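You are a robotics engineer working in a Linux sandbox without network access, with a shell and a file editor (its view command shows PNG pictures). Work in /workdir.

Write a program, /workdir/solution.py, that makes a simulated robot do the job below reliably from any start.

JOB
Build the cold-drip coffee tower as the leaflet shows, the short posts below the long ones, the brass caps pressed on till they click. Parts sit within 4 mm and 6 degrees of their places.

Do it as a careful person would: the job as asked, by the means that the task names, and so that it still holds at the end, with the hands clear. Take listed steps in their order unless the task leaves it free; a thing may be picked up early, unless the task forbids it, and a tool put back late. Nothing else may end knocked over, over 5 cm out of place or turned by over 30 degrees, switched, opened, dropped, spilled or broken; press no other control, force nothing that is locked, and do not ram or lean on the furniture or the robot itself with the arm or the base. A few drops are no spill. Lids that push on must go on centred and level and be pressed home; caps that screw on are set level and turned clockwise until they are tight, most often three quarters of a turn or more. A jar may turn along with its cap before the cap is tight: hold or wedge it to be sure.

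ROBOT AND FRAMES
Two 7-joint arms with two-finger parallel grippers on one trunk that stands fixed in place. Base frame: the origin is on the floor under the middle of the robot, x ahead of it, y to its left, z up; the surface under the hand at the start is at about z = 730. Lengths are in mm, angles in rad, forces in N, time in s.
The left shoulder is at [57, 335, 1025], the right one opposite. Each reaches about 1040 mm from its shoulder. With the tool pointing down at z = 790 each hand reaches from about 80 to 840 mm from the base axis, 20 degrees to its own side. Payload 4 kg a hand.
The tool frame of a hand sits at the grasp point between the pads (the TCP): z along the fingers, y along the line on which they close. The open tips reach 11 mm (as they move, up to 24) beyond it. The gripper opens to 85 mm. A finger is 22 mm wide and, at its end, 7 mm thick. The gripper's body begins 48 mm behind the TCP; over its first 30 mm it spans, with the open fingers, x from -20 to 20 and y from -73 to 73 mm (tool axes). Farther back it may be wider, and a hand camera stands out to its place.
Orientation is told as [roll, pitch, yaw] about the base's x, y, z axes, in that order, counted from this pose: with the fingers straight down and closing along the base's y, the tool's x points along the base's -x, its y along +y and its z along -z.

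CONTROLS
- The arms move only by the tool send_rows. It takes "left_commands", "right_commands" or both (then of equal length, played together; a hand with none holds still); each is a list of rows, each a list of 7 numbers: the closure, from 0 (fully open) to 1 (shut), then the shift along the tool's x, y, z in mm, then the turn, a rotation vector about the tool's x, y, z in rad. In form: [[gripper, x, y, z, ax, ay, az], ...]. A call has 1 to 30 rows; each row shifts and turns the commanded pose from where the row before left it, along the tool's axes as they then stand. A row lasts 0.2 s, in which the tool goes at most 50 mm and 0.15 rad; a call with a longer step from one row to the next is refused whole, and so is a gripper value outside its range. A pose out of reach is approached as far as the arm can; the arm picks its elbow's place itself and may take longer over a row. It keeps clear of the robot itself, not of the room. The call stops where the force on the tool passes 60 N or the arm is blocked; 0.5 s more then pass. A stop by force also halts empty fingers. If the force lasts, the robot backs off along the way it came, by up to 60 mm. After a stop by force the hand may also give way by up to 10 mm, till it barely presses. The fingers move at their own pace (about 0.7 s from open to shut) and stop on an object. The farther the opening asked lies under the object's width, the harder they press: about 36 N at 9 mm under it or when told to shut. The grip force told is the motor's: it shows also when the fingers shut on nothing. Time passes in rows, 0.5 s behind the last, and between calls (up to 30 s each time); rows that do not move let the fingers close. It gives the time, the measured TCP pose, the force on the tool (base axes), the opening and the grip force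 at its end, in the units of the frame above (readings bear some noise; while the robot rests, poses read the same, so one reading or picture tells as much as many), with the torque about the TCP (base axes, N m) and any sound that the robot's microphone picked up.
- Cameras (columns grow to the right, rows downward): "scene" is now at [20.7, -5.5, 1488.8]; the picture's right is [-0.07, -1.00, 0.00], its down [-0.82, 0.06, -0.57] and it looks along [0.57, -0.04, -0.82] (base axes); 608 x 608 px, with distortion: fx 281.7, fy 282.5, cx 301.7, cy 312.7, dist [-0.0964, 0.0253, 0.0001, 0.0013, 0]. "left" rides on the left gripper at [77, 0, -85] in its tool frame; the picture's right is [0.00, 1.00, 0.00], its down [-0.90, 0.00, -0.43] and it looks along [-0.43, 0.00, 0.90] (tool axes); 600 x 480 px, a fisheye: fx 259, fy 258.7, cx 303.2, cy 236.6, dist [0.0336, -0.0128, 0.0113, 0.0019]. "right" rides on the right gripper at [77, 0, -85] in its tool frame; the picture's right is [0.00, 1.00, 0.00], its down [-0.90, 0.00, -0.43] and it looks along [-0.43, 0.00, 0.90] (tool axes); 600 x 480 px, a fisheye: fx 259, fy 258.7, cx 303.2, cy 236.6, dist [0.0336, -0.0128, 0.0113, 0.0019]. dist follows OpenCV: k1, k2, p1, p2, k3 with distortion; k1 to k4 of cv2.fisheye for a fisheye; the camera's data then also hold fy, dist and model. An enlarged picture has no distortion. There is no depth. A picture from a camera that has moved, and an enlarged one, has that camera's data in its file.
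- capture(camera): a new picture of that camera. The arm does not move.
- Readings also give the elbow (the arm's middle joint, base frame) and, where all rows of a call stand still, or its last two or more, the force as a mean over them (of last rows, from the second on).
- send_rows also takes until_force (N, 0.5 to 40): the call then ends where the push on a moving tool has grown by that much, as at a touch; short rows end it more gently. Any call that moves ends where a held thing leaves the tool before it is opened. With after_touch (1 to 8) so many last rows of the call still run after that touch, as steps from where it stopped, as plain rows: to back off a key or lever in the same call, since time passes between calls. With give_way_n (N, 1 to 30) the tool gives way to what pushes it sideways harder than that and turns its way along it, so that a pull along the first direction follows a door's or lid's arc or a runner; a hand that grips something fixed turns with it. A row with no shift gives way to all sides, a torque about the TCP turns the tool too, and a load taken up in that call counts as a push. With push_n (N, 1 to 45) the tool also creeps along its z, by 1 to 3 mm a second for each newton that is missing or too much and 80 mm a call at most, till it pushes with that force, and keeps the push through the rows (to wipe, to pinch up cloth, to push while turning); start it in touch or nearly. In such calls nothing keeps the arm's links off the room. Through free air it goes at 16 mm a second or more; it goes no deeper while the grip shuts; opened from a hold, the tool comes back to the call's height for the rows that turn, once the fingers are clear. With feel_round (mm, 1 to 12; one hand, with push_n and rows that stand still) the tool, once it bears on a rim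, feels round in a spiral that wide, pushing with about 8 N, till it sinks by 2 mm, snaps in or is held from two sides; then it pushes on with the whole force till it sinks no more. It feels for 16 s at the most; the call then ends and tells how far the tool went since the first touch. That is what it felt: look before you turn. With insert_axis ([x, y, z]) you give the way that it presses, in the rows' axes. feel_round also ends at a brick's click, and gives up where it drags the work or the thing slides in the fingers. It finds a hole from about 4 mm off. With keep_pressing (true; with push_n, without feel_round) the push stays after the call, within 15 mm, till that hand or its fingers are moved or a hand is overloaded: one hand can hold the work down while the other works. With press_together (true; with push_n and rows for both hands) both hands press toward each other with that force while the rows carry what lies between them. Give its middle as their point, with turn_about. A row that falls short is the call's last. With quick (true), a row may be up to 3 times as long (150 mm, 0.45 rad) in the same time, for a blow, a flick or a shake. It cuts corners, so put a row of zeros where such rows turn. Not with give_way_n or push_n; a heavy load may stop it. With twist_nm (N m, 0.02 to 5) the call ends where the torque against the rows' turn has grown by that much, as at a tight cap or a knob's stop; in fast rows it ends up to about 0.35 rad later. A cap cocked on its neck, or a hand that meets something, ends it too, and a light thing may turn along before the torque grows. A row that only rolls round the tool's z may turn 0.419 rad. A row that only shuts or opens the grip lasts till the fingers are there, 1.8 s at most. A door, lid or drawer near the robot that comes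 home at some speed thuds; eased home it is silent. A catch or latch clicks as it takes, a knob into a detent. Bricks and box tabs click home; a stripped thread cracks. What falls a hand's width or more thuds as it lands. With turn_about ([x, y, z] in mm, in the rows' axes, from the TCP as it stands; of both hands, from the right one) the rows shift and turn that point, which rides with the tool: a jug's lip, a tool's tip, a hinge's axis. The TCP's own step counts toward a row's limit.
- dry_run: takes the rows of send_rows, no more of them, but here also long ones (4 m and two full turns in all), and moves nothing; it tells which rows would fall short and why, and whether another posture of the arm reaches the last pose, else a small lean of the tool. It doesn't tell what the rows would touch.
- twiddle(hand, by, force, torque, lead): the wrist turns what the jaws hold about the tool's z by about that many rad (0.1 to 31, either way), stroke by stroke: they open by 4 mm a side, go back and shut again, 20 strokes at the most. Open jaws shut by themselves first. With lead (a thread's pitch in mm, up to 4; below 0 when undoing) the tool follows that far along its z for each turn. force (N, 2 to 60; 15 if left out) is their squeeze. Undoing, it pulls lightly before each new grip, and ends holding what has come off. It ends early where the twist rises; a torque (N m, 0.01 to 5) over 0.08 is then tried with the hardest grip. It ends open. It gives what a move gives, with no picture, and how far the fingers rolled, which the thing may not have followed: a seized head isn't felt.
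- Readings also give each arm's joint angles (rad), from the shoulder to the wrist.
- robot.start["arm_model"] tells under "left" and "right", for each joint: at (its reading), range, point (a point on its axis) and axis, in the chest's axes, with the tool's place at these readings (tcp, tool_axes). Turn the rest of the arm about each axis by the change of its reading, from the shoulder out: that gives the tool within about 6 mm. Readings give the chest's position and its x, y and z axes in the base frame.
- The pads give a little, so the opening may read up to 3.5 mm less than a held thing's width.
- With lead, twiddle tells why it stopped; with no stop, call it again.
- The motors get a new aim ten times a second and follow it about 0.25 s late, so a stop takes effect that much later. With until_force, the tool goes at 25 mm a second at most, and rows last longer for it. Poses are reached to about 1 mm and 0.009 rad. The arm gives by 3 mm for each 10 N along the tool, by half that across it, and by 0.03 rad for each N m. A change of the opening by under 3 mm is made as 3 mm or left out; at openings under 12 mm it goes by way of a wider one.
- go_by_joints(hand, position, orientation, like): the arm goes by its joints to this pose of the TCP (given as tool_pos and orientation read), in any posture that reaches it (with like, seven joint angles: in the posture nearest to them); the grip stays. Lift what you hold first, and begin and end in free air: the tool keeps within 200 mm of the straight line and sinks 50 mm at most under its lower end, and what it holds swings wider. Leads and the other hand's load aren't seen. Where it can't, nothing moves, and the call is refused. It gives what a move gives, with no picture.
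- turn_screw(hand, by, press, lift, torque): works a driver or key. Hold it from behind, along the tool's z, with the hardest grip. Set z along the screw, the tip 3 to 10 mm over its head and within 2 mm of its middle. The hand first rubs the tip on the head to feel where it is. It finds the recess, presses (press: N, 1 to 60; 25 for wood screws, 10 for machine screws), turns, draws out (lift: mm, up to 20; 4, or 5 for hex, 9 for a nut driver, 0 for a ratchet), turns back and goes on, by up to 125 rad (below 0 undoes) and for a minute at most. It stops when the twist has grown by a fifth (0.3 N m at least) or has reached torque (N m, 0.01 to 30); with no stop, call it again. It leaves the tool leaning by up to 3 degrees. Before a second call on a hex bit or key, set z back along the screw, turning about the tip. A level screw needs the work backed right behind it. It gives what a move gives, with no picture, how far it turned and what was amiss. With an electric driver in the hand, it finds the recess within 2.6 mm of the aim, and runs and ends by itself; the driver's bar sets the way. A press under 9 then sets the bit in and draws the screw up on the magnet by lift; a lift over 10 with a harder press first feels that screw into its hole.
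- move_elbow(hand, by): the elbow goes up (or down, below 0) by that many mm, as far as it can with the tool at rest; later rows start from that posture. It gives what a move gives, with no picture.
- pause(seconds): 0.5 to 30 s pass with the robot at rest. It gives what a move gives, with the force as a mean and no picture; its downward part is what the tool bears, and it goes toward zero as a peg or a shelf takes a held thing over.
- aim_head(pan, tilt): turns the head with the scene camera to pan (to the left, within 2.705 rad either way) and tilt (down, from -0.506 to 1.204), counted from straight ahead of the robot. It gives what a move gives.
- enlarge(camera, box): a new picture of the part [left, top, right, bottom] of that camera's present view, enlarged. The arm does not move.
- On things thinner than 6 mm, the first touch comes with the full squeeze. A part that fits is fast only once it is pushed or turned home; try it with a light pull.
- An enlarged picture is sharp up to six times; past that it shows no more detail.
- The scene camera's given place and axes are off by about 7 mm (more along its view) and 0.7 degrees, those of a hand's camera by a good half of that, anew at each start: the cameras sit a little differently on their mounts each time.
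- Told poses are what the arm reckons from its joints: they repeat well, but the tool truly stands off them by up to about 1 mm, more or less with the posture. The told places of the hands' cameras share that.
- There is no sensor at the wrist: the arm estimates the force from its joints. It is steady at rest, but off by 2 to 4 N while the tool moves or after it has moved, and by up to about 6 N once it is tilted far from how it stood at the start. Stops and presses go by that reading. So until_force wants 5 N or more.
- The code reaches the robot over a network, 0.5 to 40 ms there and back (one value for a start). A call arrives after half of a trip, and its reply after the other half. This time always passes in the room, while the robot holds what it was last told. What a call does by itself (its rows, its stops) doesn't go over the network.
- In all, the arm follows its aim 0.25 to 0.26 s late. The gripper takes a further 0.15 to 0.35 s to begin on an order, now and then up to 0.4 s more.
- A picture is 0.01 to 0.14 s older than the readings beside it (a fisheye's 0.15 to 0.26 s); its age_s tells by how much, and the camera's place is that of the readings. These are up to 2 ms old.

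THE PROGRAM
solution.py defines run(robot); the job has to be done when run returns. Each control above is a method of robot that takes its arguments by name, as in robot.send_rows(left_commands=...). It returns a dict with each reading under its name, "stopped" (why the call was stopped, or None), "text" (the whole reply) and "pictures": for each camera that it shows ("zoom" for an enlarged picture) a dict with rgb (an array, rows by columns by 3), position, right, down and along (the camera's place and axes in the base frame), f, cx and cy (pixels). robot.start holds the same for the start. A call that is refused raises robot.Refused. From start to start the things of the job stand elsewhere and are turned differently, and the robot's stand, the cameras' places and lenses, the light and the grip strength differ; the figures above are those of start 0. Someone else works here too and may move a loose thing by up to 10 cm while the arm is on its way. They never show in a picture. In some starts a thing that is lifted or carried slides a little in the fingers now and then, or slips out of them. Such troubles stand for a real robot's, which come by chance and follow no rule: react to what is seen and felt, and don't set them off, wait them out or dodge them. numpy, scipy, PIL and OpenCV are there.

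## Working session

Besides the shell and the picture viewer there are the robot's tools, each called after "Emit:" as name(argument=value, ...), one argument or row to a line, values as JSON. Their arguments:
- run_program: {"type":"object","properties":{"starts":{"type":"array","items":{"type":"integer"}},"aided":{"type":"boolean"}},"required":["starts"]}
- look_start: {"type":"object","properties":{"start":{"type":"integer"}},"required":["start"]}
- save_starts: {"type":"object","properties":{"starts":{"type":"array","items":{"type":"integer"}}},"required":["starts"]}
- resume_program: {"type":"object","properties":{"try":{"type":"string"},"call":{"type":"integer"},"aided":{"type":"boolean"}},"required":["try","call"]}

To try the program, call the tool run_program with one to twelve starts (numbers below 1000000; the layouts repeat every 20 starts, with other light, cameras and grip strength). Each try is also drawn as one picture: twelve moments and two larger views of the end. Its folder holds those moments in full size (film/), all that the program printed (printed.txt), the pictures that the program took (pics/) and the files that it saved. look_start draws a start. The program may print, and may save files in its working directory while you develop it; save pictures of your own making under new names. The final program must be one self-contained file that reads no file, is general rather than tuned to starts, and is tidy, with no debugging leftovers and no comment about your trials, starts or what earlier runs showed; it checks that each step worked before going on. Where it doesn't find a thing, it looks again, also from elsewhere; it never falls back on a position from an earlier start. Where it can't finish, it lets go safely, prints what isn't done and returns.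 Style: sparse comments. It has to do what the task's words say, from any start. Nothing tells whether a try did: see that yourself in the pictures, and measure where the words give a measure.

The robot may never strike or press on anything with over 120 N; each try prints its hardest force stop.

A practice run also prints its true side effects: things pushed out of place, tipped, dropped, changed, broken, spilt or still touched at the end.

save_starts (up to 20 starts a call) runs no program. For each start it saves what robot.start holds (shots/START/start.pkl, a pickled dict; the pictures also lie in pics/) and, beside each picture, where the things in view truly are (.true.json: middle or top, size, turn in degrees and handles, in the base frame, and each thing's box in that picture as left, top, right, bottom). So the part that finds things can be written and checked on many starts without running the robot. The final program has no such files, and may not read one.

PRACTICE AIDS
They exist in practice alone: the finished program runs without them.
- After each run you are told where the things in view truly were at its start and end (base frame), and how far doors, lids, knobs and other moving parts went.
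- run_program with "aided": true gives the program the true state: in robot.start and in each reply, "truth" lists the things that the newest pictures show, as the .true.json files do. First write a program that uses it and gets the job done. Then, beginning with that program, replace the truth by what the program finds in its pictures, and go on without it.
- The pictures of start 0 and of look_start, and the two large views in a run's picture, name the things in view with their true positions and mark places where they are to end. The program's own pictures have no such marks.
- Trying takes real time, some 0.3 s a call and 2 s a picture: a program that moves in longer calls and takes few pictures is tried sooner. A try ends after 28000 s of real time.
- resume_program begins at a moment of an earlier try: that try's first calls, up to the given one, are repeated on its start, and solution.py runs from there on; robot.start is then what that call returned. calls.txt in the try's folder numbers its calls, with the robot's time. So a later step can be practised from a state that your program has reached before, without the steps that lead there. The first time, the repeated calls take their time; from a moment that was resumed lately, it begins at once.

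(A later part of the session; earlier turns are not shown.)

```bash
cd /workdir && ls && cat dev/res.py && cat dev/slide.py && cat dev/trace.py && grep -n "FOUND" -r runs/037_start130/log.txt
```

```text
__pycache__
build.sh
cal0.py
cal1.py
core.py
dev
e1.py
e2.py
ed.py
ev.sh
fits.pkl
geo.py
keep
kin.py
lg.sh
log.txt
mont.py
my
o1.txt
o2.txt
old
pics
pm.py
prof.py
prof2.py
runs
sc.py
shots
show.py
show2.py
side.py
solution.py
src
st.py
start0
t1.py
t10.py
t11.py
t12.py
t12b.py
t13.py
t14.py
t15.py
t16.py
t17.py
t18.py
t19.py
t2.py
t20.py
t21.py
t22.py
t23.py
t24.py
t25.py
t26.py
t27.py
t28.py
t29.py
t3.py
t30.py
t31.py
t32.py
t33.py
t34.py
t35.py
t36.py
t37.py
t4.py
t40.py
t41.py
t42.py
t43.py
t44.py
t45.py
t46.py
t47.py
t5.py
t6.py
t7.py
t8.py
t9.py
viz.py


def resumed(robot):
    b = load(robot, '/workdir/runs/033_start130/state_0.pkl')
    arm, car = b.arms[1], next(p for p in b.room.parts if p.shape is CARAFE)
    arm.load, arm.grip, arm.opening, arm.aim = car, GRIPS[CARAFE][0], 0, arm.tool
    arm.hold = np.array(HOLD); car.held = car.taken = True; b.origin = [table_seat(car.frame)]; B[0] = b; N[0] = 71
    real = b.do_step
    def first(number, attempt):
        del b.do_step; arm.check_load()
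    b.do_step = lambda number, attempt: arm.check_load() if number == 0 and not attempt else real(number, attempt)
    b.build = lambda: persist(partial(b.do_step, 0))
    return b
HOLD = [[0.14632, 0.55621, 0.81806, -18.59748], [0.96643, -0.25692, 0.00183, 0.55566], [0.21119, 0.79033, -0.57513, 21.40848], [0.0, 0.0, 0.0, 1.0]]


# ================= practice: let parts hang by their narrow ends, as after a caught slip
SLIDES = {CARAFE: (50, 56), SHORT_POST: (34, 52), LONG_POST: (38, 56), FLASK: (48, 54)}
SL = dict(todo=None, rng=np.random.default_rng(), mute=0, done=set())
_take2, _move2, _jump2, _check_load = Builder.take, Arm.move, Arm.jump, Arm.check_load
def take(self, part, plan):
    fresh = part.shape in SLIDES and plan.seat.takers and self.done not in SL['done'] and self.done in SLIDE_STEPS
    SL['todo'] = fresh and plan.grip is GRIPS[part.shape][0] and SL['rng'].uniform(*SLIDES[part.shape])
    if SL['todo']: SL['done'].add(self.done)
    _take2(self, part, plan)
def move(self, goal, stride=15.0):
    if self.load and SL['todo']:
        by, SL['todo'], SL['mute'] = SL['todo'], None, 1
        self.open_to(self.grip.opening); _move2(self, raised(self.aim, by), 8); self.open_to(0)
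        say('!! SLIDE', N[0], self.load.shape.name, round(by), 'gap', self.gap)
        if SL['rng'].random() < 0.25:
            SL['mute'] = 0; self.check_load()
        goal = raised(goal, by - 25)
        _move2(self, goal, stride)
        if SL['rng'].random() < 0.3: SL['mute'] = 0
        return self.check_load()
    _move2(self, goal, stride)
def jump(self, tool, like, splits=4):
    SL['mute'] = 0
    return _jump2(self, tool, like, splits)
def check_load(self):
    if not SL['mute']: _check_load(self)
_check_hold2 = Builder.check_hold
Builder.take, Arm.move, Arm.jump, Arm.check_load = take, move, jump, check_load
Builder.check_hold = lambda self, arm, view: False if SL['mute'] else _check_hold2(self, arm, view)
SLIDE_STEPS = (0, 1, 3, 7, 8, 15)


# ================= development harness
import pickle, sys, traceback, os
np.set_printoptions(precision=1, suppress=True, linewidth=200)
cv2.setNumThreads(1)
SPENT = {}; T0 = time.time()
LOG = open('log.txt', 'w'); N = [0]; WORLD = []; TRUTH = [[]]; B = [None]; QUIET = [0]
def say(*a): _print(*a, file=LOG, flush=True)
_print = print
def print(*a): _print(*a); say('!!', 'call', N[0], *a)
def watch(truth):
    things = truth['things'] if isinstance(truth, dict) else truth
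    TRUTH[0] = things
    held = [a for a in B[0].arms if a.load] if B[0] else []
    for o in things:
        c = np.array(o['centre'], float)
        if any(a.load.shape.name == o['name'] and np.linalg.norm(a.tool[:3, 3] - c) < 110 for a in held): continue
        d = [np.linalg.norm(c - w) for n, w in WORLD if n == o['name']]
        if not d or min(d) > 3:
            WORLD.append((o['name'], c))
            if d and N[0] > 15: say('    TRUE new place #%d' % N[0], o['name'], c, 'tilt', o.get('tilt'), 'from nearest %.0f' % min(d))
def true_error(shape, frame):
    m = Part(shape, frame).middle; os_ = [o for o in TRUTH[0] if o['name'] == shape.name]
    if not os_: return ''
    o = min(os_, key=lambda o: np.linalg.norm(m - o['centre']))
    return 'ERR %s tilt %s/%.0f' % (m - o['centre'], o.get('tilt'), np.degrees(np.arccos(np.clip(frame[2, 2], -1, 1))))
_call = Link.call
def call(self, control, **k):
    t0 = time.time()
    try: r = _call(self, control, **k)
    except Refusal as e:
        say('!! REFUSED', N[0], e, str(k)[:400], 'q', self.now.get(k.get('hand', 'left') + '_joint angles')); raise
    N[0] += 1; SPENT[control] = SPENT.get(control, 0) + np.array([1, time.time() - t0])
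    if r.get('truth') and control in ('capture', 'enlarge'):
        try: watch(r['truth'])
        except Exception as e: say('watch failed', e, str(r['truth'])[:300])
    extra = [l for l in r['text'].split('\n') if 'heard' in l]
    if control in ('send_rows', 'go_by_joints'):
        h = k.get('hand') or ('left' if 'left_commands' in k else 'right')
        rows = k.get(h + '_commands'); opts = {a: b for a, b in k.items() if a not in ('hand', 'position', 'orientation', 'like', 'insert_axis') and 'commands' not in a}
        say('  #%d t%.0f' % (N[0], r['clock']), h[0], ('rows%d %s %s' % (len(rows), np.sum(rows, 0)[1:4].round(1), list(opts.values()) or '')) if rows else 'joints',
            'at', np.array(r[h + '_tool_pos']), 'F', np.array(r[h + '_ft_force']).round(), 'gap', r[h + '_finger_gap'], 'g%.0f' % r[h + '_grasp_force'], ('STOP ' + r['stopped'].split('): ')[-1][:70]) if r['stopped'] else '', extra or '')
    elif extra: say('  #%d' % N[0], control, extra)
    return r
Link.call = call
def keep(v, room, **more):
    v.n = N[0]; p = dict(v.picture); p['rgb'] = cv2.imencode('.jpg', np.uint8(p['rgb']), [cv2.IMWRITE_JPEG_QUALITY, 90])[1]
    with open('views.pkl', 'ab') as f:
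        pickle.dump(dict(n=N[0], pic=p, balls=np.float32(v.balls), parts=[(q.shape.name, q.frame) for q in room.standing()], truth=TRUTH[0], **more), f)
    return v
_look = Arm.look
def look(self, *a, **k):
    v = _look(self, *a, **k)
    return keep(v, self.room, arm=self.name, fix=self.fix, tool=v.tool, gap=self.gap, load=self.load and self.load.shape.name, hold=self.hold)
Arm.look = look
_scene_view = Surveyor.scene_view
def scene_view(self):
    v = keep(_scene_view(self), self.room, arm='scene', fix=self.scene_fix, tool=None, gap=0, load=None, hold=None); say('  SCENE', v.n); return v
Surveyor.scene_view = scene_view
_take_stock = Room.take_stock
def take_stock(self, view, **k):
    before = [(p.frame, p.lost) for p in self.parts]; t = time.time(); _take_stock(self, view, **k)
    say('  STOCK %.0fs' % (time.time() - t), [p.shape.name + (' LOST' if p.lost else ' %s%s' % (p.middle.round(), ' lying' * int(is_lying(p.frame))))
                                            for p, (f, l) in zip(self.parts, before) if p.lost or (p.frame is not f and (f is not None or N[0] > 60))])
Room.take_stock = take_stock
def note(view, shape, frame, f, fit, tag='fit'):
    say('    ' + tag, getattr(view, 'n', 0), shape.name, f[:3, 3], 'moved', f[:3, 3] - frame[:3, 3], 'rot', np.degrees(frame[:3, :3] @ rotation_between(frame, f)), fit if isinstance(fit, str) else '%.2f' % fit, true_error(shape, f))
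    with open('fits.pkl', 'ab') as g: pickle.dump(([getattr(view, 'n', 0)], shape.name, frame, f, fit), g)
FITS = []
_rate = rate
def rate(*a):
    r = _rate(*a); FITS.append(r); return r
_refine = refine
def refine(shape, frame, view, *a, **k):
    f, fit = _refine(shape, frame, view, *a, **k)
    if not QUIET[0]: note(view[0], shape, frame, f, fit)
    return f, fit
def quiet(fn):
    def g(part, view, *a, **k):
        QUIET[0] += 1; f, fit = fn(part, view, *a, **k); QUIET[0] -= 1
        if not QUIET[0]: note(view, part.shape, part.frame, f, fit, fn.__name__)
        return f, fit
    return g
settle, locate = quiet(settle), quiet(locate)
_pin_down = pin_down
def pin_down(part, views, others, obstacles):
    t = time.time(); QUIET[0] += 1; f, fit = _pin_down(part, views, others, obstacles); QUIET[0] -= 1
    note(views[0], part.shape, part.frame, f, fit, '!! PIN %s %.0fs' % ([v.n for v in views], time.time() - t))
    with open('pins.pkl', 'ab') as g:
        pickle.dump(dict(ns=[v.n for v in views], name=part.shape.name, frame=part.frame, found=f, fit=fit, truth=TRUTH[0],
                         others=[(q.shape.name, q.frame) for q in others], boxes=obstacles.boxes, cylinders=obstacles.cylinders), g)
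    return f, fit
_check_hold = Builder.check_hold
def check_hold(self, arm, view):
    before = view.tool @ arm.hold; QUIET[0] += 1; FITS.clear(); r = _check_hold(self, arm, view); QUIET[0] -= 1
    note(view, arm.load.shape, before, view.tool @ arm.hold, ' '.join('%.2f' % f for f in FITS), 'SLID' if r else 'hold'); return r
Builder.check_hold = check_hold
_find_load = Arm.find_load
def find_load(self, part, believed):
    t = time.time(); QUIET[0] += 1; FITS.clear(); f = _find_load(self, part, believed); QUIET[0] -= 1
    v = View.__new__(View); v.n = N[0]
    note(v, part.shape, believed, f, ' '.join('%.2f' % f for f in FITS), '!! FOUND %.0fs' % (time.time() - t)); return f
Arm.find_load = find_load
_set_down = Builder.set_down
def set_down(self, arm, seat):
    p = arm.load; _set_down(self, arm, seat); say('  SEATED', p.shape.name, 'left %.1f' % ((arm.tool @ arm.hold)[2, 3] - p.frame[2, 3]), 'off nominal', (p.frame - seat.frame)[:2, 3])
Builder.set_down = set_down
_calibrate = calibrate
def calibrate(*a):
    r = _calibrate(*a); say('CAL', r[0][:3], np.degrees(r[0][3:]), 'err %.2f' % r[2], len(a[0]), [(p.shape.name, f[:2, 3], round(float(np.degrees(yaw_of(f))), 1)) for p, f in r[1].items()]); return r
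_plan_move = plan_move
def plan_move(arms, part, *a, **k):
    t = time.time(); p = _plan_move(arms, part, *a, **k); T = part.frame @ p.on_part
    say('PLAN', part.shape.name, part.frame[:3, 3].round(), p.arm.name, 'cost %.1f w%d lean %d head %d' % (p.cost, p.grip.width, round(np.degrees(np.arccos(-p.on_part[2, 2]))), np.degrees(np.arctan2(T[1, 2], T[0, 2]))), '' if p.seat.takers else 'SPARE %s tilt %.0f' % (p.seat.frame[:2, 3].round(), np.degrees(tilt_of(p.seat.frame))), '%.0fs' % (time.time() - t))
    return p
SHAPES = {s.name: s for s in (BASE, SHELF, SHORT_POST, LONG_POST, CARAFE, CYLINDER, FLASK, FILTER, VALVE, STOPPER, CAP)}
def save(b, name):
    class P(pickle.Pickler):
        def persistent_id(s, o):
            if isinstance(o, Shape): return ('shape', o.name)
            if o is b.link: return ('link', 0)
            if isinstance(o, View) or (isinstance(o, dict) and 'rgb' in o): return ('none', 0)
            if isinstance(o, type) and globals().get(o.__name__) is o and o.__module__ == Part.__module__: return ('class', o.__name__)
    with open('state_%s.pkl' % name, 'wb') as f: P(f).dump((N[0], b))
    say('STATE', name, 'call', N[0], 'real %.0f' % (time.time() - T0))
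def load(robot, path):
    link = Link.__new__(Link); link.robot = robot; link.now = dict(robot.start); link.heard = []
    link.cameras = pickle.load(open(os.path.dirname(path) + '/cameras.pkl', 'rb'))
    class U(pickle.Unpickler):
        def persistent_load(s, i): return {'shape': lambda: SHAPES[i[1]], 'link': lambda: link, 'none': lambda: None, 'class': lambda: globals()[i[1]]}[i[0]]()
    N[0], b = U(open(path, 'rb')).load()
    return b
_do_step = Builder.do_step
def do_step(self, number, attempt):
    save(self, '%d%s' % (number, '_%d' % attempt if attempt else '')); return _do_step(self, number, attempt)
Builder.do_step = do_step
def resumed(robot): return None
_run, _Builder = run, Builder
def run(robot):
    b = resumed(robot)
    if b:
        b.get_ready = lambda attempt: b.__dict__.pop('get_ready')
    b = B[0] = b or _Builder(robot)
    pickle.dump({k: dict(p, rgb=np.zeros_like(p['rgb'][..., :3]) + 9) for k, p in b.link.cameras.items()}, open('cameras.pkl', 'wb'))
    _Builder.__new__ = staticmethod(lambda c, *a: b if a else object.__new__(c)); _Builder.__init__ = lambda s, r: None
    try: _run(robot)
    except Exception: traceback.print_exc(file=sys.stdout); traceback.print_exc(file=LOG)
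    say('END real %.0f' % (time.time() - T0), 'clock', b.link.now.get('clock'), {k: v.round().tolist() for k, v in SPENT.items()})
7:    !! FOUND 4s 73 glass carafe [ 624.2 -154.8  741.9] moved [ 30.5 -25.3 -73.6] rot [-0.   0.1  0.1] 0.53 0.52 0.47 0.51 0.50 0.49 ERR [ 12.2  -8.8 -28.1] tilt 31/31
```

```bash
cd /workdir && wc -l src/*.py && cat src/6_robot.py
```

```text
   113 src/1_geometry.py
   243 src/2_arm.py
    85 src/3_seeing.py
   482 src/4_shapes.py
   330 src/5_finding.py
   238 src/6_robot.py
   252 src/7_planning.py
   182 src/8_surveying.py
   341 src/9_building.py
  2266 total
# ---------------------------------------------------------------- driving the arms

SWIVELS = (-0.7, -0.35, 0.0, 0.3, 0.6, 0.9)


class Link:
    """The robot and its latest readings."""

    def __init__(self, robot):
        self.robot, self.now, self.cameras = robot, dict(robot.start), dict(robot.start['pictures'])
        self.heard = []

    def call(self, control, **arguments):
        try:
            reply = getattr(self.robot, control)(**arguments)
        except self.robot.Refused as refusal:
            raise Refusal(f'{control} was refused: {refusal}')
        self.now.update(reply)
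        self.heard += re.findall(r'\w+', ' '.join(re.findall(r'heard:(.*)', reply['text'])))
        return reply

    def capture(self, camera):
        return self.call('capture', camera=camera)['pictures'][camera]

    def enlarge(self, camera, centre, size):
        """A square enlargement, moved as far as needed to lie within the camera's picture."""
        whole = np.array(self.cameras[camera]['rgb'].shape[1::-1])
        size = min(size, whole.min())
        corner = np.clip(centre - size / 2, 0, whole - size)
        box = [int(v) for v in (*corner, *(corner + size))]
        return self.call('enlarge', camera=camera, box=box)['pictures']['zoom']


class Arm:
    def __init__(self, link, name, room):
        self.link, self.name, self.room, self.other = link, name, room, None
        self.side = 1 if name == 'left' else -1
        self.rest = np.array([-0.2 if name == 'left' else 0.05, 0.2, 0, 1.25, 0, 0.7, 1.2])
        self.fix, self.calibrated = np.zeros(6), False
        self.mounts = [inverse(self.tool) @ View(link.cameras[name], self.fix).told]
        self.aim, self.opening = self.tool, FULL_GAP
        self.load = self.hold = self.grip = None        # the part in the fingers, its pose in the tool frame, its grip

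    def reading(self, what):
        return np.array(self.link.now[f'{self.name}_{what}'], float)

    @property
    def tool(self):
        axes = Rotation.from_euler('xyz', self.reading('orientation')).as_matrix() @ FINGERS_DOWN
        return pose(self.reading('tool_pos'), axes)

    @property
    def q(self):
        return self.reading('joint angles')

    @property
    def gap(self):
        return float(self.reading('finger_gap'))

    @property
    def mount(self):
        """The camera's told pose in the tool frame, averaged over all pictures."""
        mean = np.mean(self.mounts, 0)
        return pose(mean[:3, 3], Rotation.from_matrix(mean[:3, :3]).as_matrix())

    def balls(self):
        return hand_balls(self.gap, self.load and moved_balls(self.hold, self.load.shape.balls()))

    def obstacles(self, *but, top=True):
        """The room and the other arm in its rest posture."""
        tool, joints = forward(self.other.side, self.other.rest)
        hand = np.vstack([BODY_BALLS[BODY_BALLS[:, 3] > 21], [(0, y, -30, 55) for y in (-25, 25)]])
        return self.room.obstacles(*but, arms=np.vstack([moved_balls(tool, hand), np.c_[link_balls(joints)]]), top=top)

    def postures(self, paths, obstacles, near=None):
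        """For each path of tool poses the cost and joint angles of the best posture along it."""
        swivel, sign = (values.reshape(-1, 1, 1) for values in np.meshgrid(SWIVELS, (1, -1)))
        q = backward(self.side, np.broadcast_to(paths, (len(sign), *paths.shape)), swivel, sign)
        cost = (awkwardness(q) + 1.5 * (swivel - 0.1) ** 2 + 0.5 * (sign < 0)).max(-1)
        cost[~(np.abs(np.diff(q, axis=-2)).sum(-2).max(-1) < 1.2)] = np.inf
        fit = np.isfinite(cost)
        if fit.any():
            room = obstacles.link_clearance(forward(self.side, q[fit])[1]).min(-1)
            cost[fit] += np.where(room > 15, np.maximum(0, 45 - room) / 4, np.inf) \
                + 0.3 * np.abs(q[fit][:, 0] - self.rest) @ [1, 1, 1, 0, 1, 0, 0.5]
            cost[fit] += 0 if near is None else 8 * np.abs(q[fit][:, 0] - near).max(1)
        best = cost.argmin(0), np.arange(len(paths))
        return cost[best], np.nan_to_num(q[best])

    def pinch(self, tool):
        """The point at which the fingers hold the load."""
        return tool[:3, 3] + tool[:3, 2] * (tip_reach(self.gap) - self.grip.depth)

    def check_load(self):
        """Notices a load that has left the fingers, or has slid on till they caught it where it is narrower."""
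        part, told = self.load, 'left the tool' in str(self.link.now.get('stopped'))
        if not part or (abs(self.gap - self.grip.width) < 7 and not told):
            return
        self.load, believed = None, self.tool @ self.hold
        self.link.call('pause', seconds=1)
        if self.gap > 4 and self.reading('grasp_force') > 10:
            frame = self.find_load(part, believed)
            if np.linalg.norm((frame - part.frame)[:3, 3]) > 8:
                self.load, self.grip, self.hold = part, replace(self.grip, width=self.gap), inverse(self.tool) @ frame
                sag = part.shape.lowest(believed) - part.shape.lowest(frame)
                self.glide(raised(self.aim, max(sag, 0)), 5, until_force=10)
                raise Trouble(f'the {part.shape.name} slid in the fingers')
            self.open_to(self.grip.opening)
            believed = frame
        part.frame, part.held, part.lost = believed, False, True
        raise Trouble(f'the {part.shape.name} slipped out of the fingers')

    def find_load(self, part, believed):
        """The pose of a part that has slid along its axis and swung between the pads."""
        shape, view, others = part.shape, self.look(surround(part, 50, believed)), self.room.standing()
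        pivot = pose(self.pinch(view.tool), view.tool[:3, :3])
        swings = pivot @ pose(axes=turn(1, np.arange(-7, 8) * 0.08)) @ inverse(pivot)
        frames = (swings[:, None] @ believed @ pose(np.outer(np.arange(-80, 81, 4), UP))).reshape(-1, 4, 4)
        looseness = np.abs(shape.solid.hand_clearance(inverse(frames) @ view.tool, finger_balls(self.gap)))
        in_pads = level_grid(8, 2)[:, [0, 2, 1]] @ pivot[:3, :3].T
        frames = search(shape, frames[looseness < looseness.min() + 4], in_pads, view, 2, others, count=6)
        return best_fit(refine(shape, frame, [view], (2, 0.5, 2, 0.01, 0.04, 0), pivot, others) for frame in frames)[0]

    def jump(self, tool, like, splits=4):
        """One move by the joints; one that is refused is made in halves, and a short one by rows."""
        angles = Rotation.from_matrix(tool[:3, :3] @ FINGERS_DOWN).as_euler('xyz')
        try:
            reply = self.link.call('go_by_joints', hand=self.name, position=tool[:3, 3].tolist(),
                                   orientation=angles.tolist(), like=like.tolist())
        except Refusal:
            if np.abs(like - self.q).max() < 0.2:
                return self.move(tool)
            if not splits:
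                raise
            halfway = (self.q + like) / 2
            self.jump(forward(self.side, halfway)[0], halfway, splits - 1)
            return self.jump(tool, like, splits - 1)
        self.aim = self.tool if reply['stopped'] else tool
        self.check_load()
        if reply['stopped']:
            raise Trouble(f'the {self.name} arm was stopped: {reply["stopped"]}')

    def travel(self, goal, tool=None):
        """Goes to a posture along a clear route."""
        self.other.park()
        self.follow(goal, tool)

    def follow(self, goal, tool=None):
        route = find_route(self.side, self.q, goal, self.balls(), self.obstacles(), self.rest, self.load is not None)
        legs = [q for a, b in zip(route, route[1:]) for q in short_legs(self.side, a, b)]
        for q in legs:
            self.jump(tool if q is legs[-1] and tool is not None else forward(self.side, q)[0], q)

    def park(self):
        if np.abs(self.q - self.rest).max() > 0.15:
            self.follow(self.rest)

    def rows(self, steps, **options):
        rows = [[1 - self.opening / FULL_GAP, *map(float, step)] for step in steps]
        return self.link.call('send_rows', **{f'{self.name}_commands': rows}, **options)

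    def glide(self, goal, stride=15.0, **options):
        """Moves straight to a tool pose; tells whether it got there without a stop."""
        shift, swing = goal[:3, 3] - self.aim[:3, 3], rotation_between(self.aim, goal)
        count = int(min(max(np.linalg.norm(shift) / stride, np.linalg.norm(swing) / 0.06) + 1, 30))
        axes = [self.aim[:3, :3] @ Rotation.from_rotvec(swing * k / count).as_matrix() for k in range(count)]
        reply = self.rows([np.r_[shift @ a, swing] / count for a in axes], **options)
        self.aim = self.tool if reply['stopped'] else goal
        self.check_load()
        return not reply['stopped']

    def move(self, goal, stride=15.0):
        if not self.glide(goal, stride):
            raise Trouble(f'the {self.name} hand met something')

    def relax(self):
        """Stops pressing on whatever the hand bears on."""
        self.glide(self.tool)

    def open_to(self, gap):
        self.opening = float(np.clip(gap, 0, FULL_GAP))
        self.rows(np.zeros((1, 6)))

    def look(self, points=None, settle=True):
        """A view from the hand's camera, enlarged to the given points; its tool is the hand's exact pose."""
        if settle:
            time.sleep(0.5)
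        if points is None:
            picture = self.link.capture(self.name)
        else:
            whole = View(self.link.cameras[self.name], self.fix)
            whole.frame = self.tool @ self.mount @ nudge(self.fix)
            pixels = np.clip(whole.project(points), 0, whole.image.shape[1::-1])
            low, high = pixels.min(0), pixels.max(0)
            picture = self.link.enlarge(self.name, (low + high) / 2, max(*(high - low), 100))
        view = View(picture, self.fix, moved_balls(self.tool, finger_balls(self.gap)))
        self.mounts.append(inverse(self.tool) @ view.told)
        view.tool = view.told @ inverse(self.mount)
        self.check_load()
        return view


def surround(part, margin, frame=None):
    """Points round a part, to frame a picture of it."""
    rims = [circle(radius + margin, z, 30)[0]
            for radius, low, high in part.shape.hull for z in (low - margin / 2, high + margin / 2)]
    return carry(part.frame if frame is None else frame, np.vstack(rims))


def calibrate(sightings, sigmas, part_sigma):
    """The camera's fix that best explains sightings (view, part, pose as seen); the parts are moved too."""
    parts = list({part: 0 for _, part, _ in sightings})
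    marks = []
    for view, part, seen in sightings:
        points, tangents = outline(part.shape, seen, view, spacing=20)
        pixels, normals = in_picture(view, seen, points, tangents)
        marks.append((view, parts.index(part), points, pixels, normals, view.scale(seen[:3, 3])))

    def placed(x, k):
        dx, dy, yaw = x[6 + 3 * k:9 + 3 * k] * part_sigma
        return shifted(parts[k].frame, [dx, dy, 0]) @ spun(yaw / 60)

    def misses(x):
        for view, k, points, pixels, normals, scale in marks:
            view.frame = view.told @ nudge(x[:6] * sigmas)
            yield ((view.project(carry(placed(x, k), points)) - pixels) * normals).sum(1) / scale

    def costs(x, slack):
        softened = [miss / (1 + (miss / slack) ** 2) ** 0.25 * 15 / len(miss) ** 0.5 for miss in misses(x)]
        return np.concatenate([x] + softened)

    x = np.zeros(6 + 3 * len(parts))
    for slack in (10, 0.4):
        x = least_squares(costs, x, args=(slack,)).x
    error = np.median(np.abs(np.concatenate(list(misses(x)))))
    return x[:6] * sigmas, {part: placed(x, k) for k, part in enumerate(parts)}, error
```

```bash
cd /workdir && cat src/9_building.py
```

```text
# ---------------------------------------------------------------- building

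@dataclass
class Step:
    shape: Shape
    height: float           # of the part's foot over the table
    depth: float            # how far it goes into or over what takes it
    takers: list            # the steps whose parts take it; BASE for the base
    post: int = None        # which of the three post places it has


STEPS = [Step(CARAFE, 20, 4, [BASE]), *[Step(SHORT_POST, 20, 18, [BASE], k) for k in range(3)],
         Step(SHELF, 120, 28, [1, 2, 3]), Step(CYLINDER, 120, 12, [4]), Step(FILTER, 137, 73, [5]),
         *[Step(LONG_POST, 132, 16, [1 + k], k) for k in range(3)],
         Step(SHELF, 272, 28, [7, 8, 9]), *[Step(CAP, 284, 16, [7 + k], k) for k in range(3)],
         Step(VALVE, 252, 32, [10]), Step(FLASK, 288, 12, [14]), Step(STOPPER, 390, 8, [15])]
ATTEMPTS = 10
# Where a part that sticks is tried next: ahead of the hand and to its left.
PROBES = [(0, 0), (2, 0), (-2, 0), (0, 2), (0, -2), (4, 0), (-4, 0), (2.5, 2.5), (2.5, -2.5), (-2.5, 2.5), (-2.5, -2.5)]


class Builder:
    def __init__(self, robot):
        self.link, self.room = Link(robot), Room()
        self.arms = left, right = [Arm(self.link, name, self.room) for name in ('left', 'right')]
        left.other, right.other = right, left
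        self.surveyor = Surveyor(self.link, self.room, self.arms)
        self.built, self.post_places, self.origin = {BASE: self.room.base}, None, []
        self.done = 0

    # ---- taking

    def approach(self, part, seat, attempt):
        """Brings a hand before the part, measures the part from there and gives the plan that holds."""
        if part.rough:
            self.surveyor.inspect(part)
        for _ in range(4):
            plan, planned = plan_move(self.arms, part, seat, attempt), part.frame
            arm = plan.arm
            arm.travel(plan.posture)
            arm.open_to(plan.grip.opening)
            self.room.confirm(part, *locate(part, arm.look(surround(part, 25)), 20, self.room.standing(part)))
            if np.linalg.norm(rotation_between(planned, part.frame)) < 0.25 \
                    and taking(arm, part, plan.grip, plan.on_part[None])[0][0] < plan.taking_cost + 5:
                return plan
        raise Trouble(f'the {part.shape.name} looks different from each side')

    def take(self, part, plan):
        """Grips the part before the hand and lifts it."""
        arm, grip = plan.arm, plan.grip
        try:
            arm.move(backed(part.frame @ plan.on_part, 25))
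            self.room.confirm(part, *settle(part, arm.look(surround(part, 8)), 3, self.room.standing(part)))
            if not arm.glide(part.frame @ plan.on_part, 6, until_force=8):
                raise Trouble(f'the hand met something on its way to the {part.shape.name}')
            arm.open_to(0)
            view = arm.look(surround(part, 8))
            if abs(arm.gap - grip.width) > 6:
                raise Trouble(f'the fingers did not close on the {part.shape.name}')
            gripped, _ = settle(part, view, 3, [], (1.5, 1.5, 0, 0.005, 0.005, 0.03), (-0.04, 0, 0.04))
            arm.load, arm.grip, arm.hold = part, grip, inverse(view.tool) @ gripped
            self.origin = [] if part.taken else [table_seat(part.frame)]
            part.held = part.taken = True
            arm.move(lifted(arm, part, grip, arm.aim), 8)
            self.check_hold(arm, arm.look(surround(part, 12, arm.tool @ arm.hold)))
        except Trouble:
            if not arm.load:
                part.rough = True
                arm.open_to(grip.opening)
                arm.glide(backed(arm.aim, LEAVE_BACK))
            raise

    def fetch(self, part, seat, attempt):
        """Takes a part for its seat, unless it is on it; if need be, first moves a neighbour or turns the part."""
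        for _ in range(5):
            try:
                plan = self.approach(part, seat, attempt)
            except Cornered:
                part.rough = True
                self.set_aside(blocking(self.arms, part, seat), attempt)
                continue
            if seat.holds(part, 4):
                return plan.arm
            self.take(part, plan)
            if plan.seat is seat:
                return plan.arm
            self.put_down(plan.arm, [plan.seat])
        raise Trouble(f'the {part.shape.name} cannot be taken so that it goes on its seat')

    def set_aside(self, part, attempt):
        plan = self.approach(part, None, attempt)
        self.take(part, plan)
        self.put_down(plan.arm, [plan.seat])

    def check_hold(self, arm, view):
        """Measures how the part sits in the fingers; tells whether it has slid."""
        shape, believed, closing = arm.load.shape, view.tool @ arm.hold, view.tool[:3, 1]
        level = pose(arm.pinch(view.tool), turn(2, np.arctan2(-closing[0], closing[1])))
        in_pads, twist = level_grid(14, 1)[:, [0, 2, 1]] @ level[:3, :3].T, 0.02 * shape.flat
        tilts = level @ pose(axes=turn(1, np.arange(-6, 7) * 0.04)) @ inverse(level) @ believed
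        slides = [([believed], np.outer(np.arange(15), -UP), (0, 0.5, 2, 0, 0, 0), 0.05),
                  ([believed], in_pads, (2, 0.5, 2, 0.005, 0.01, twist), 0.1),
                  (tilts, in_pads, (2, 0.5, 2, 0.01, 0.04, twist), 0.15)]
        others = self.room.standing()
        fits = [(believed, rate(shape, believed, [view], others))]
        for frames, shifts, sigmas, doubt in slides:
            frame, fit = refine(shape, search(shape, frames, shifts, view, 1, others)[0], [view], sigmas, level, others)
            fits.append((frame, fit - doubt))
        frame = best_fit(fits)[0]
        arm.hold = inverse(view.tool) @ frame
        return np.abs(carry(frame - believed, shape.balls()[:, :3])).max() > 2

    # ---- setting down

    def aim_at(self, arm, view, goal, seat):
        """The goal, moved by as much as the view shows the takers to stand off their places."""
        held, offsets, missed = Part(arm.load.shape, view.tool @ arm.hold), [], False
        for taker, nominal in seat.takers:
            others = [*self.room.standing(taker), held]
            if len(outline(taker.shape, taker.frame, view, others)[0]) >= 30:
                frame, fit = settle(taker, view, 5, others, (1, 1, 0, 0, 0, 0.01))
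                if fit < 0.6 * taker.shape.convincing:
                    missed = True
                else:
                    taker.frame = frame
                    offsets.append(frame[:3, 3] - nominal[:3, 3] if len(seat.takers) > 1
                                   else (frame @ inverse(nominal) @ goal - goal)[:3, 3])
        if missed and not offsets:
            raise Trouble(f'the seat of the {held.shape.name} is not where it was')
        return shifted(goal, np.mean(offsets, 0) * [1, 1, 0]) if offsets else goal

    def line_up(self, arm, seat):
        """Holds the part just over its seat; gives the pose that it is to reach and how far it is off to the side."""
        part = arm.load
        for _ in range(4):
            cost, q, spins = placing(arm, part, arm.grip, arm.hold, seat)
            k = (cost + 0.5 * np.abs(q - arm.q).max(1)).argmin()
            if not np.isfinite(cost[k]):
                break
            goal = seat.frame @ spun(spins[k])
            tool, posture = peeking(arm, goal, seat, q[k])
            arm.travel(posture, tool)
            round_seat = [seat.mouth + shift for shift in level_grid(20, 20)]
            view = arm.look(np.vstack([surround(part, 6, arm.tool @ arm.hold), *round_seat]))
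            if self.check_hold(arm, view):
                continue
            goal = self.aim_at(arm, view, goal, seat)
            arm.move(raised(goal, seat.depth + HOVER) @ inverse(arm.hold))
            arm.jump(raised(goal, seat.depth + 8) @ inverse(arm.hold), arm.q)
            view = arm.look(surround(part, 10, arm.tool @ arm.hold))
            if not self.check_hold(arm, view):
                return goal, (view.tool @ arm.hold - goal)[:3, 3] * [1, 1, 0]
            arm.move(raised(arm.aim, HOVER))
        raise Trouble(f'the {part.shape.name} does not sit in the fingers as it should')

    def lower(self, arm, seat, goal, miss):
        """Lowers the held part, trying again a little to the side where it sticks; tells whether it is seated."""
        heading = turn(2, np.arctan2(arm.aim[1, 2], arm.aim[0, 2]))
        for probe in PROBES:
            tool = shifted(goal, heading @ [*probe, 0] - 0.7 * miss) @ inverse(arm.hold)
            arm.jump(raised(tool, seat.depth + 4), arm.q)
            arm.glide(raised(tool, -6), 4, until_force=12)
            arm.relax()
            view = arm.look(surround(arm.load, 10, arm.tool @ arm.hold))
            slid = self.check_hold(arm, view)
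            height_left = (view.tool @ arm.hold - goal)[2, 3]
            if height_left < min(4, 0.6 * seat.depth):
                return True
            arm.glide(raised(arm.aim, seat.depth + 10 - height_left), 8)
            if slid:
                return False
        raise Trouble(f'the {arm.load.shape.name} stuck on the way to its seat')

    def set_down(self, arm, seat):
        """Sets the held part on its seat and lets go."""
        part = arm.load
        for _ in range(3):
            goal, miss = self.line_up(arm, seat)
            if self.lower(arm, seat, goal, miss):
                part.frame, part.held, arm.load = goal, False, None
                return arm.open_to(arm.grip.opening)
        raise Trouble(f'the {part.shape.name} keeps sliding in the fingers')

    def withdraw(self, arm, part):
        """Backs the hand away from a part that it has let go, and checks that the part stays."""
        arm.glide(backed(arm.aim, LEAVE_BACK), 10)
        view, others = arm.look(surround(part, 10)), self.room.standing(part)
        frame, fit = refine(part.shape, part.frame, [view], (1, 1, 0, 0, 0, 0.01 * part.shape.flat), others=others)
        self.room.confirm(part, frame, 2 * fit)

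    def press_home(self, arm, cap):
        """Presses on a cap with the side of the shut fingers till it clicks."""
        axes, start = arm.aim[:3, :3], arm.aim
        side = -axes[:, 0] * np.sign(axes[2, 0])
        on_top = pose(cap.frame[:3, 3] + (CAP.height + 0.5) * UP - 11 * side - (tip_reach(0) - 14) * axes[:, 2], axes)
        arm.move(raised(start, CAP.height + 4))
        arm.opening = 0
        arm.move(raised(on_top, 6), 4)
        for force in (30, 40):
            if not self.has_clicked():
                arm.glide(raised(on_top, -force), 2.5, until_force=force)
                arm.relax()
        arm.glide(raised(on_top, 10))
        arm.glide(backed(arm.aim, LEAVE_BACK), 10)
        if not self.has_clicked():
            raise Trouble('the cap did not click')

    def has_clicked(self):
        sounds = [sound for sound in self.link.heard if sound in ('snap', 'click', 'pop')]
        return bool(sounds) and sounds[-1] != 'pop'

    def put_down(self, arm, seats):
        """Sets the load on the first of these seats that the hand can reach, or else on a spare one."""
        part = arm.load
        for seat in seats + sorted(spare_seats(self.room, part), key=lambda seat: seat.cost):
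            if placing(arm, part, arm.grip, arm.hold, seat)[0].min() < np.inf:
                self.set_down(arm, seat)
                part.rough = is_lying(seat.frame)
                return arm.glide(backed(arm.aim, LEAVE_BACK), 10)
        raise Trouble(f'there is no seat for the {part.shape.name}')

    def lay_down(self, arm):
        """Lowers a load onto a free spot, however it sits in the fingers, and lets go there."""
        part, balls = arm.load, moved_balls(arm.hold, arm.load.shape.balls())
        axes = [leaning(*angles) for angles in product(SPINS[::2], (0, 0.4, 0.8, 1.1), (np.pi, 0))]
        spots = [seat.frame[:3, 3] * [1, 1, 0] for seat in spare_seats(self.room, part)]
        tools = np.array([pose(spot, axes) for spot in spots]).reshape(-1, 4, 4)
        tools = raised(tools, TABLE_Z + 30 - (carry(tools, balls[:, :3])[..., 2] - balls[:, 3]).min(-1))
        cost, q = path_costs(arm, np.stack([tools, raised(tools, -30)], 1), hand_balls(FULL_GAP), arm.obstacles())
        cost += carry(tools @ arm.hold, UP[None] * part.shape.height / 2)[:, 0, 2]
        if not np.isfinite(cost).any():
            raise Trouble(f'there is no room to put the {part.shape.name} down')
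        arm.travel(q[cost.argmin()])
        arm.glide(raised(arm.aim, -50), 4, until_force=8)
        arm.relax()
        part.frame, part.held, part.lost, arm.load = arm.tool @ arm.hold, False, True, None
        arm.open_to(arm.gap + 14)
        arm.glide(backed(arm.aim, LEAVE_BACK), 10)

    def put_back(self):
        """Sets what a hand holds where it came from, or else on a free spot of the table."""
        for arm, seats in product(self.arms, (self.origin, [])):
            with suppress(Trouble):
                if arm.load:
                    self.put_down(arm, seats)
        for arm in self.arms:
            if arm.load:
                self.lay_down(arm)

    # ---- the steps

    def nominal(self, number):
        """Where a step's part belongs, given the base as it now stands."""
        if number is BASE:
            return self.room.base.frame
        step = STEPS[number]
        return self.room.base.frame @ pose(UP * step.height + (0 if step.post is None else self.post_places[step.post]))

    def seat_for(self, number):
        step, frame = STEPS[number], self.nominal(number)
        on_pins = step.shape is SHELF or step.post is not None
        rim = circle(5 if on_pins else step.shape.hull[0][0], step.depth, 8)[0]
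        mouth = np.vstack([rim + place for place in POST_PLACES]) if step.shape is SHELF else rim
        return Seat(frame, step.depth, [(self.built[k], self.nominal(k)) for k in step.takers], carry(frame, mouth))

    def choose(self, shape, seat, attempt):
        """A loose part of this shape: one on the seat, else one that was dropped, else the farthest."""
        loose = [p for p in self.room.parts if p.shape is shape and not p.built]
        for part in [p for p in loose if p.lost and (p.taken or all(other.lost for other in loose))][:1]:
            self.surveyor.hunt(part)
        found = sorted([p for p in loose if not p.lost], key=lambda p: (not p.taken, -p.frame[0, 3]))
        if not found:
            raise Trouble(f'the {shape.name} is nowhere to be seen')
        return next((p for p in found if seat.holds(p, 15)), found[attempt // 3 % len(found)])

    def do_step(self, number, attempt):
        if attempt:
            self.recover()
        seat = self.seat_for(number)
        part = self.choose(STEPS[number].shape, seat, attempt)
        arm = self.fetch(part, seat, attempt)
        try:
            if arm.load:
                self.link.heard = []
                self.set_down(arm, seat)
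            (self.press_home if part.shape is CAP else self.withdraw)(arm, part)
        except Trouble:
            if part.lost and apart(part.frame, seat.frame) < 15:
                self.room.put(part, seat.frame, rough=True)
            raise
        part.built, self.built[number] = True, part

    def recover(self):
        """Lets things come to rest, frees the hands and looks at the table and the tower again."""
        self.link.call('pause', seconds=1.5)
        base, was_holding = self.room.base.frame, any(arm.load for arm in self.arms)
        self.put_back()
        self.surveyor.find_base()
        if was_holding or self.room.base.frame is not base:
            self.surveyor.measure_base()

    def get_ready(self, attempt):
        for arm in self.arms if self.room.table is None else ():
            arm.jump(forward(arm.side, arm.rest)[0], arm.rest)
        self.surveyor.get_ready()
        self.post_places = POST_PLACES[np.argsort(-carry(self.room.base.frame, POST_PLACES)[:, 0])]
        if any(part.lost for part in self.room.parts):
            with suppress(Trouble):
                self.surveyor.survey(self.room.parts)

    def build(self):
        persist(self.get_ready)
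        while self.done < len(STEPS):
            persist(partial(self.do_step, self.done))
            self.done += 1

    def stand_clear(self):
        """Puts back what a hand still holds and takes the hands away."""
        for action in (self.put_back, *[arm.park for arm in self.arms]):
            with suppress(Trouble):
                action()


def persist(action):
    """Tries an action till it works, telling it how many attempts have failed."""
    for attempt in range(ATTEMPTS):
        try:
            return action(attempt)
        except Trouble as trouble:
            print(f'Trouble: {trouble}.')
    raise Trouble(f'{ATTEMPTS} attempts at a step failed')


def run(robot):
    builder = Builder(robot)
    try:
        builder.build()
        print('The tower is built.')
    except Trouble as trouble:
        print(f'Stopped: {trouble}. Not in place:', ', '.join(step.shape.name for step in STEPS[builder.done:]))
    builder.stand_clear()
```

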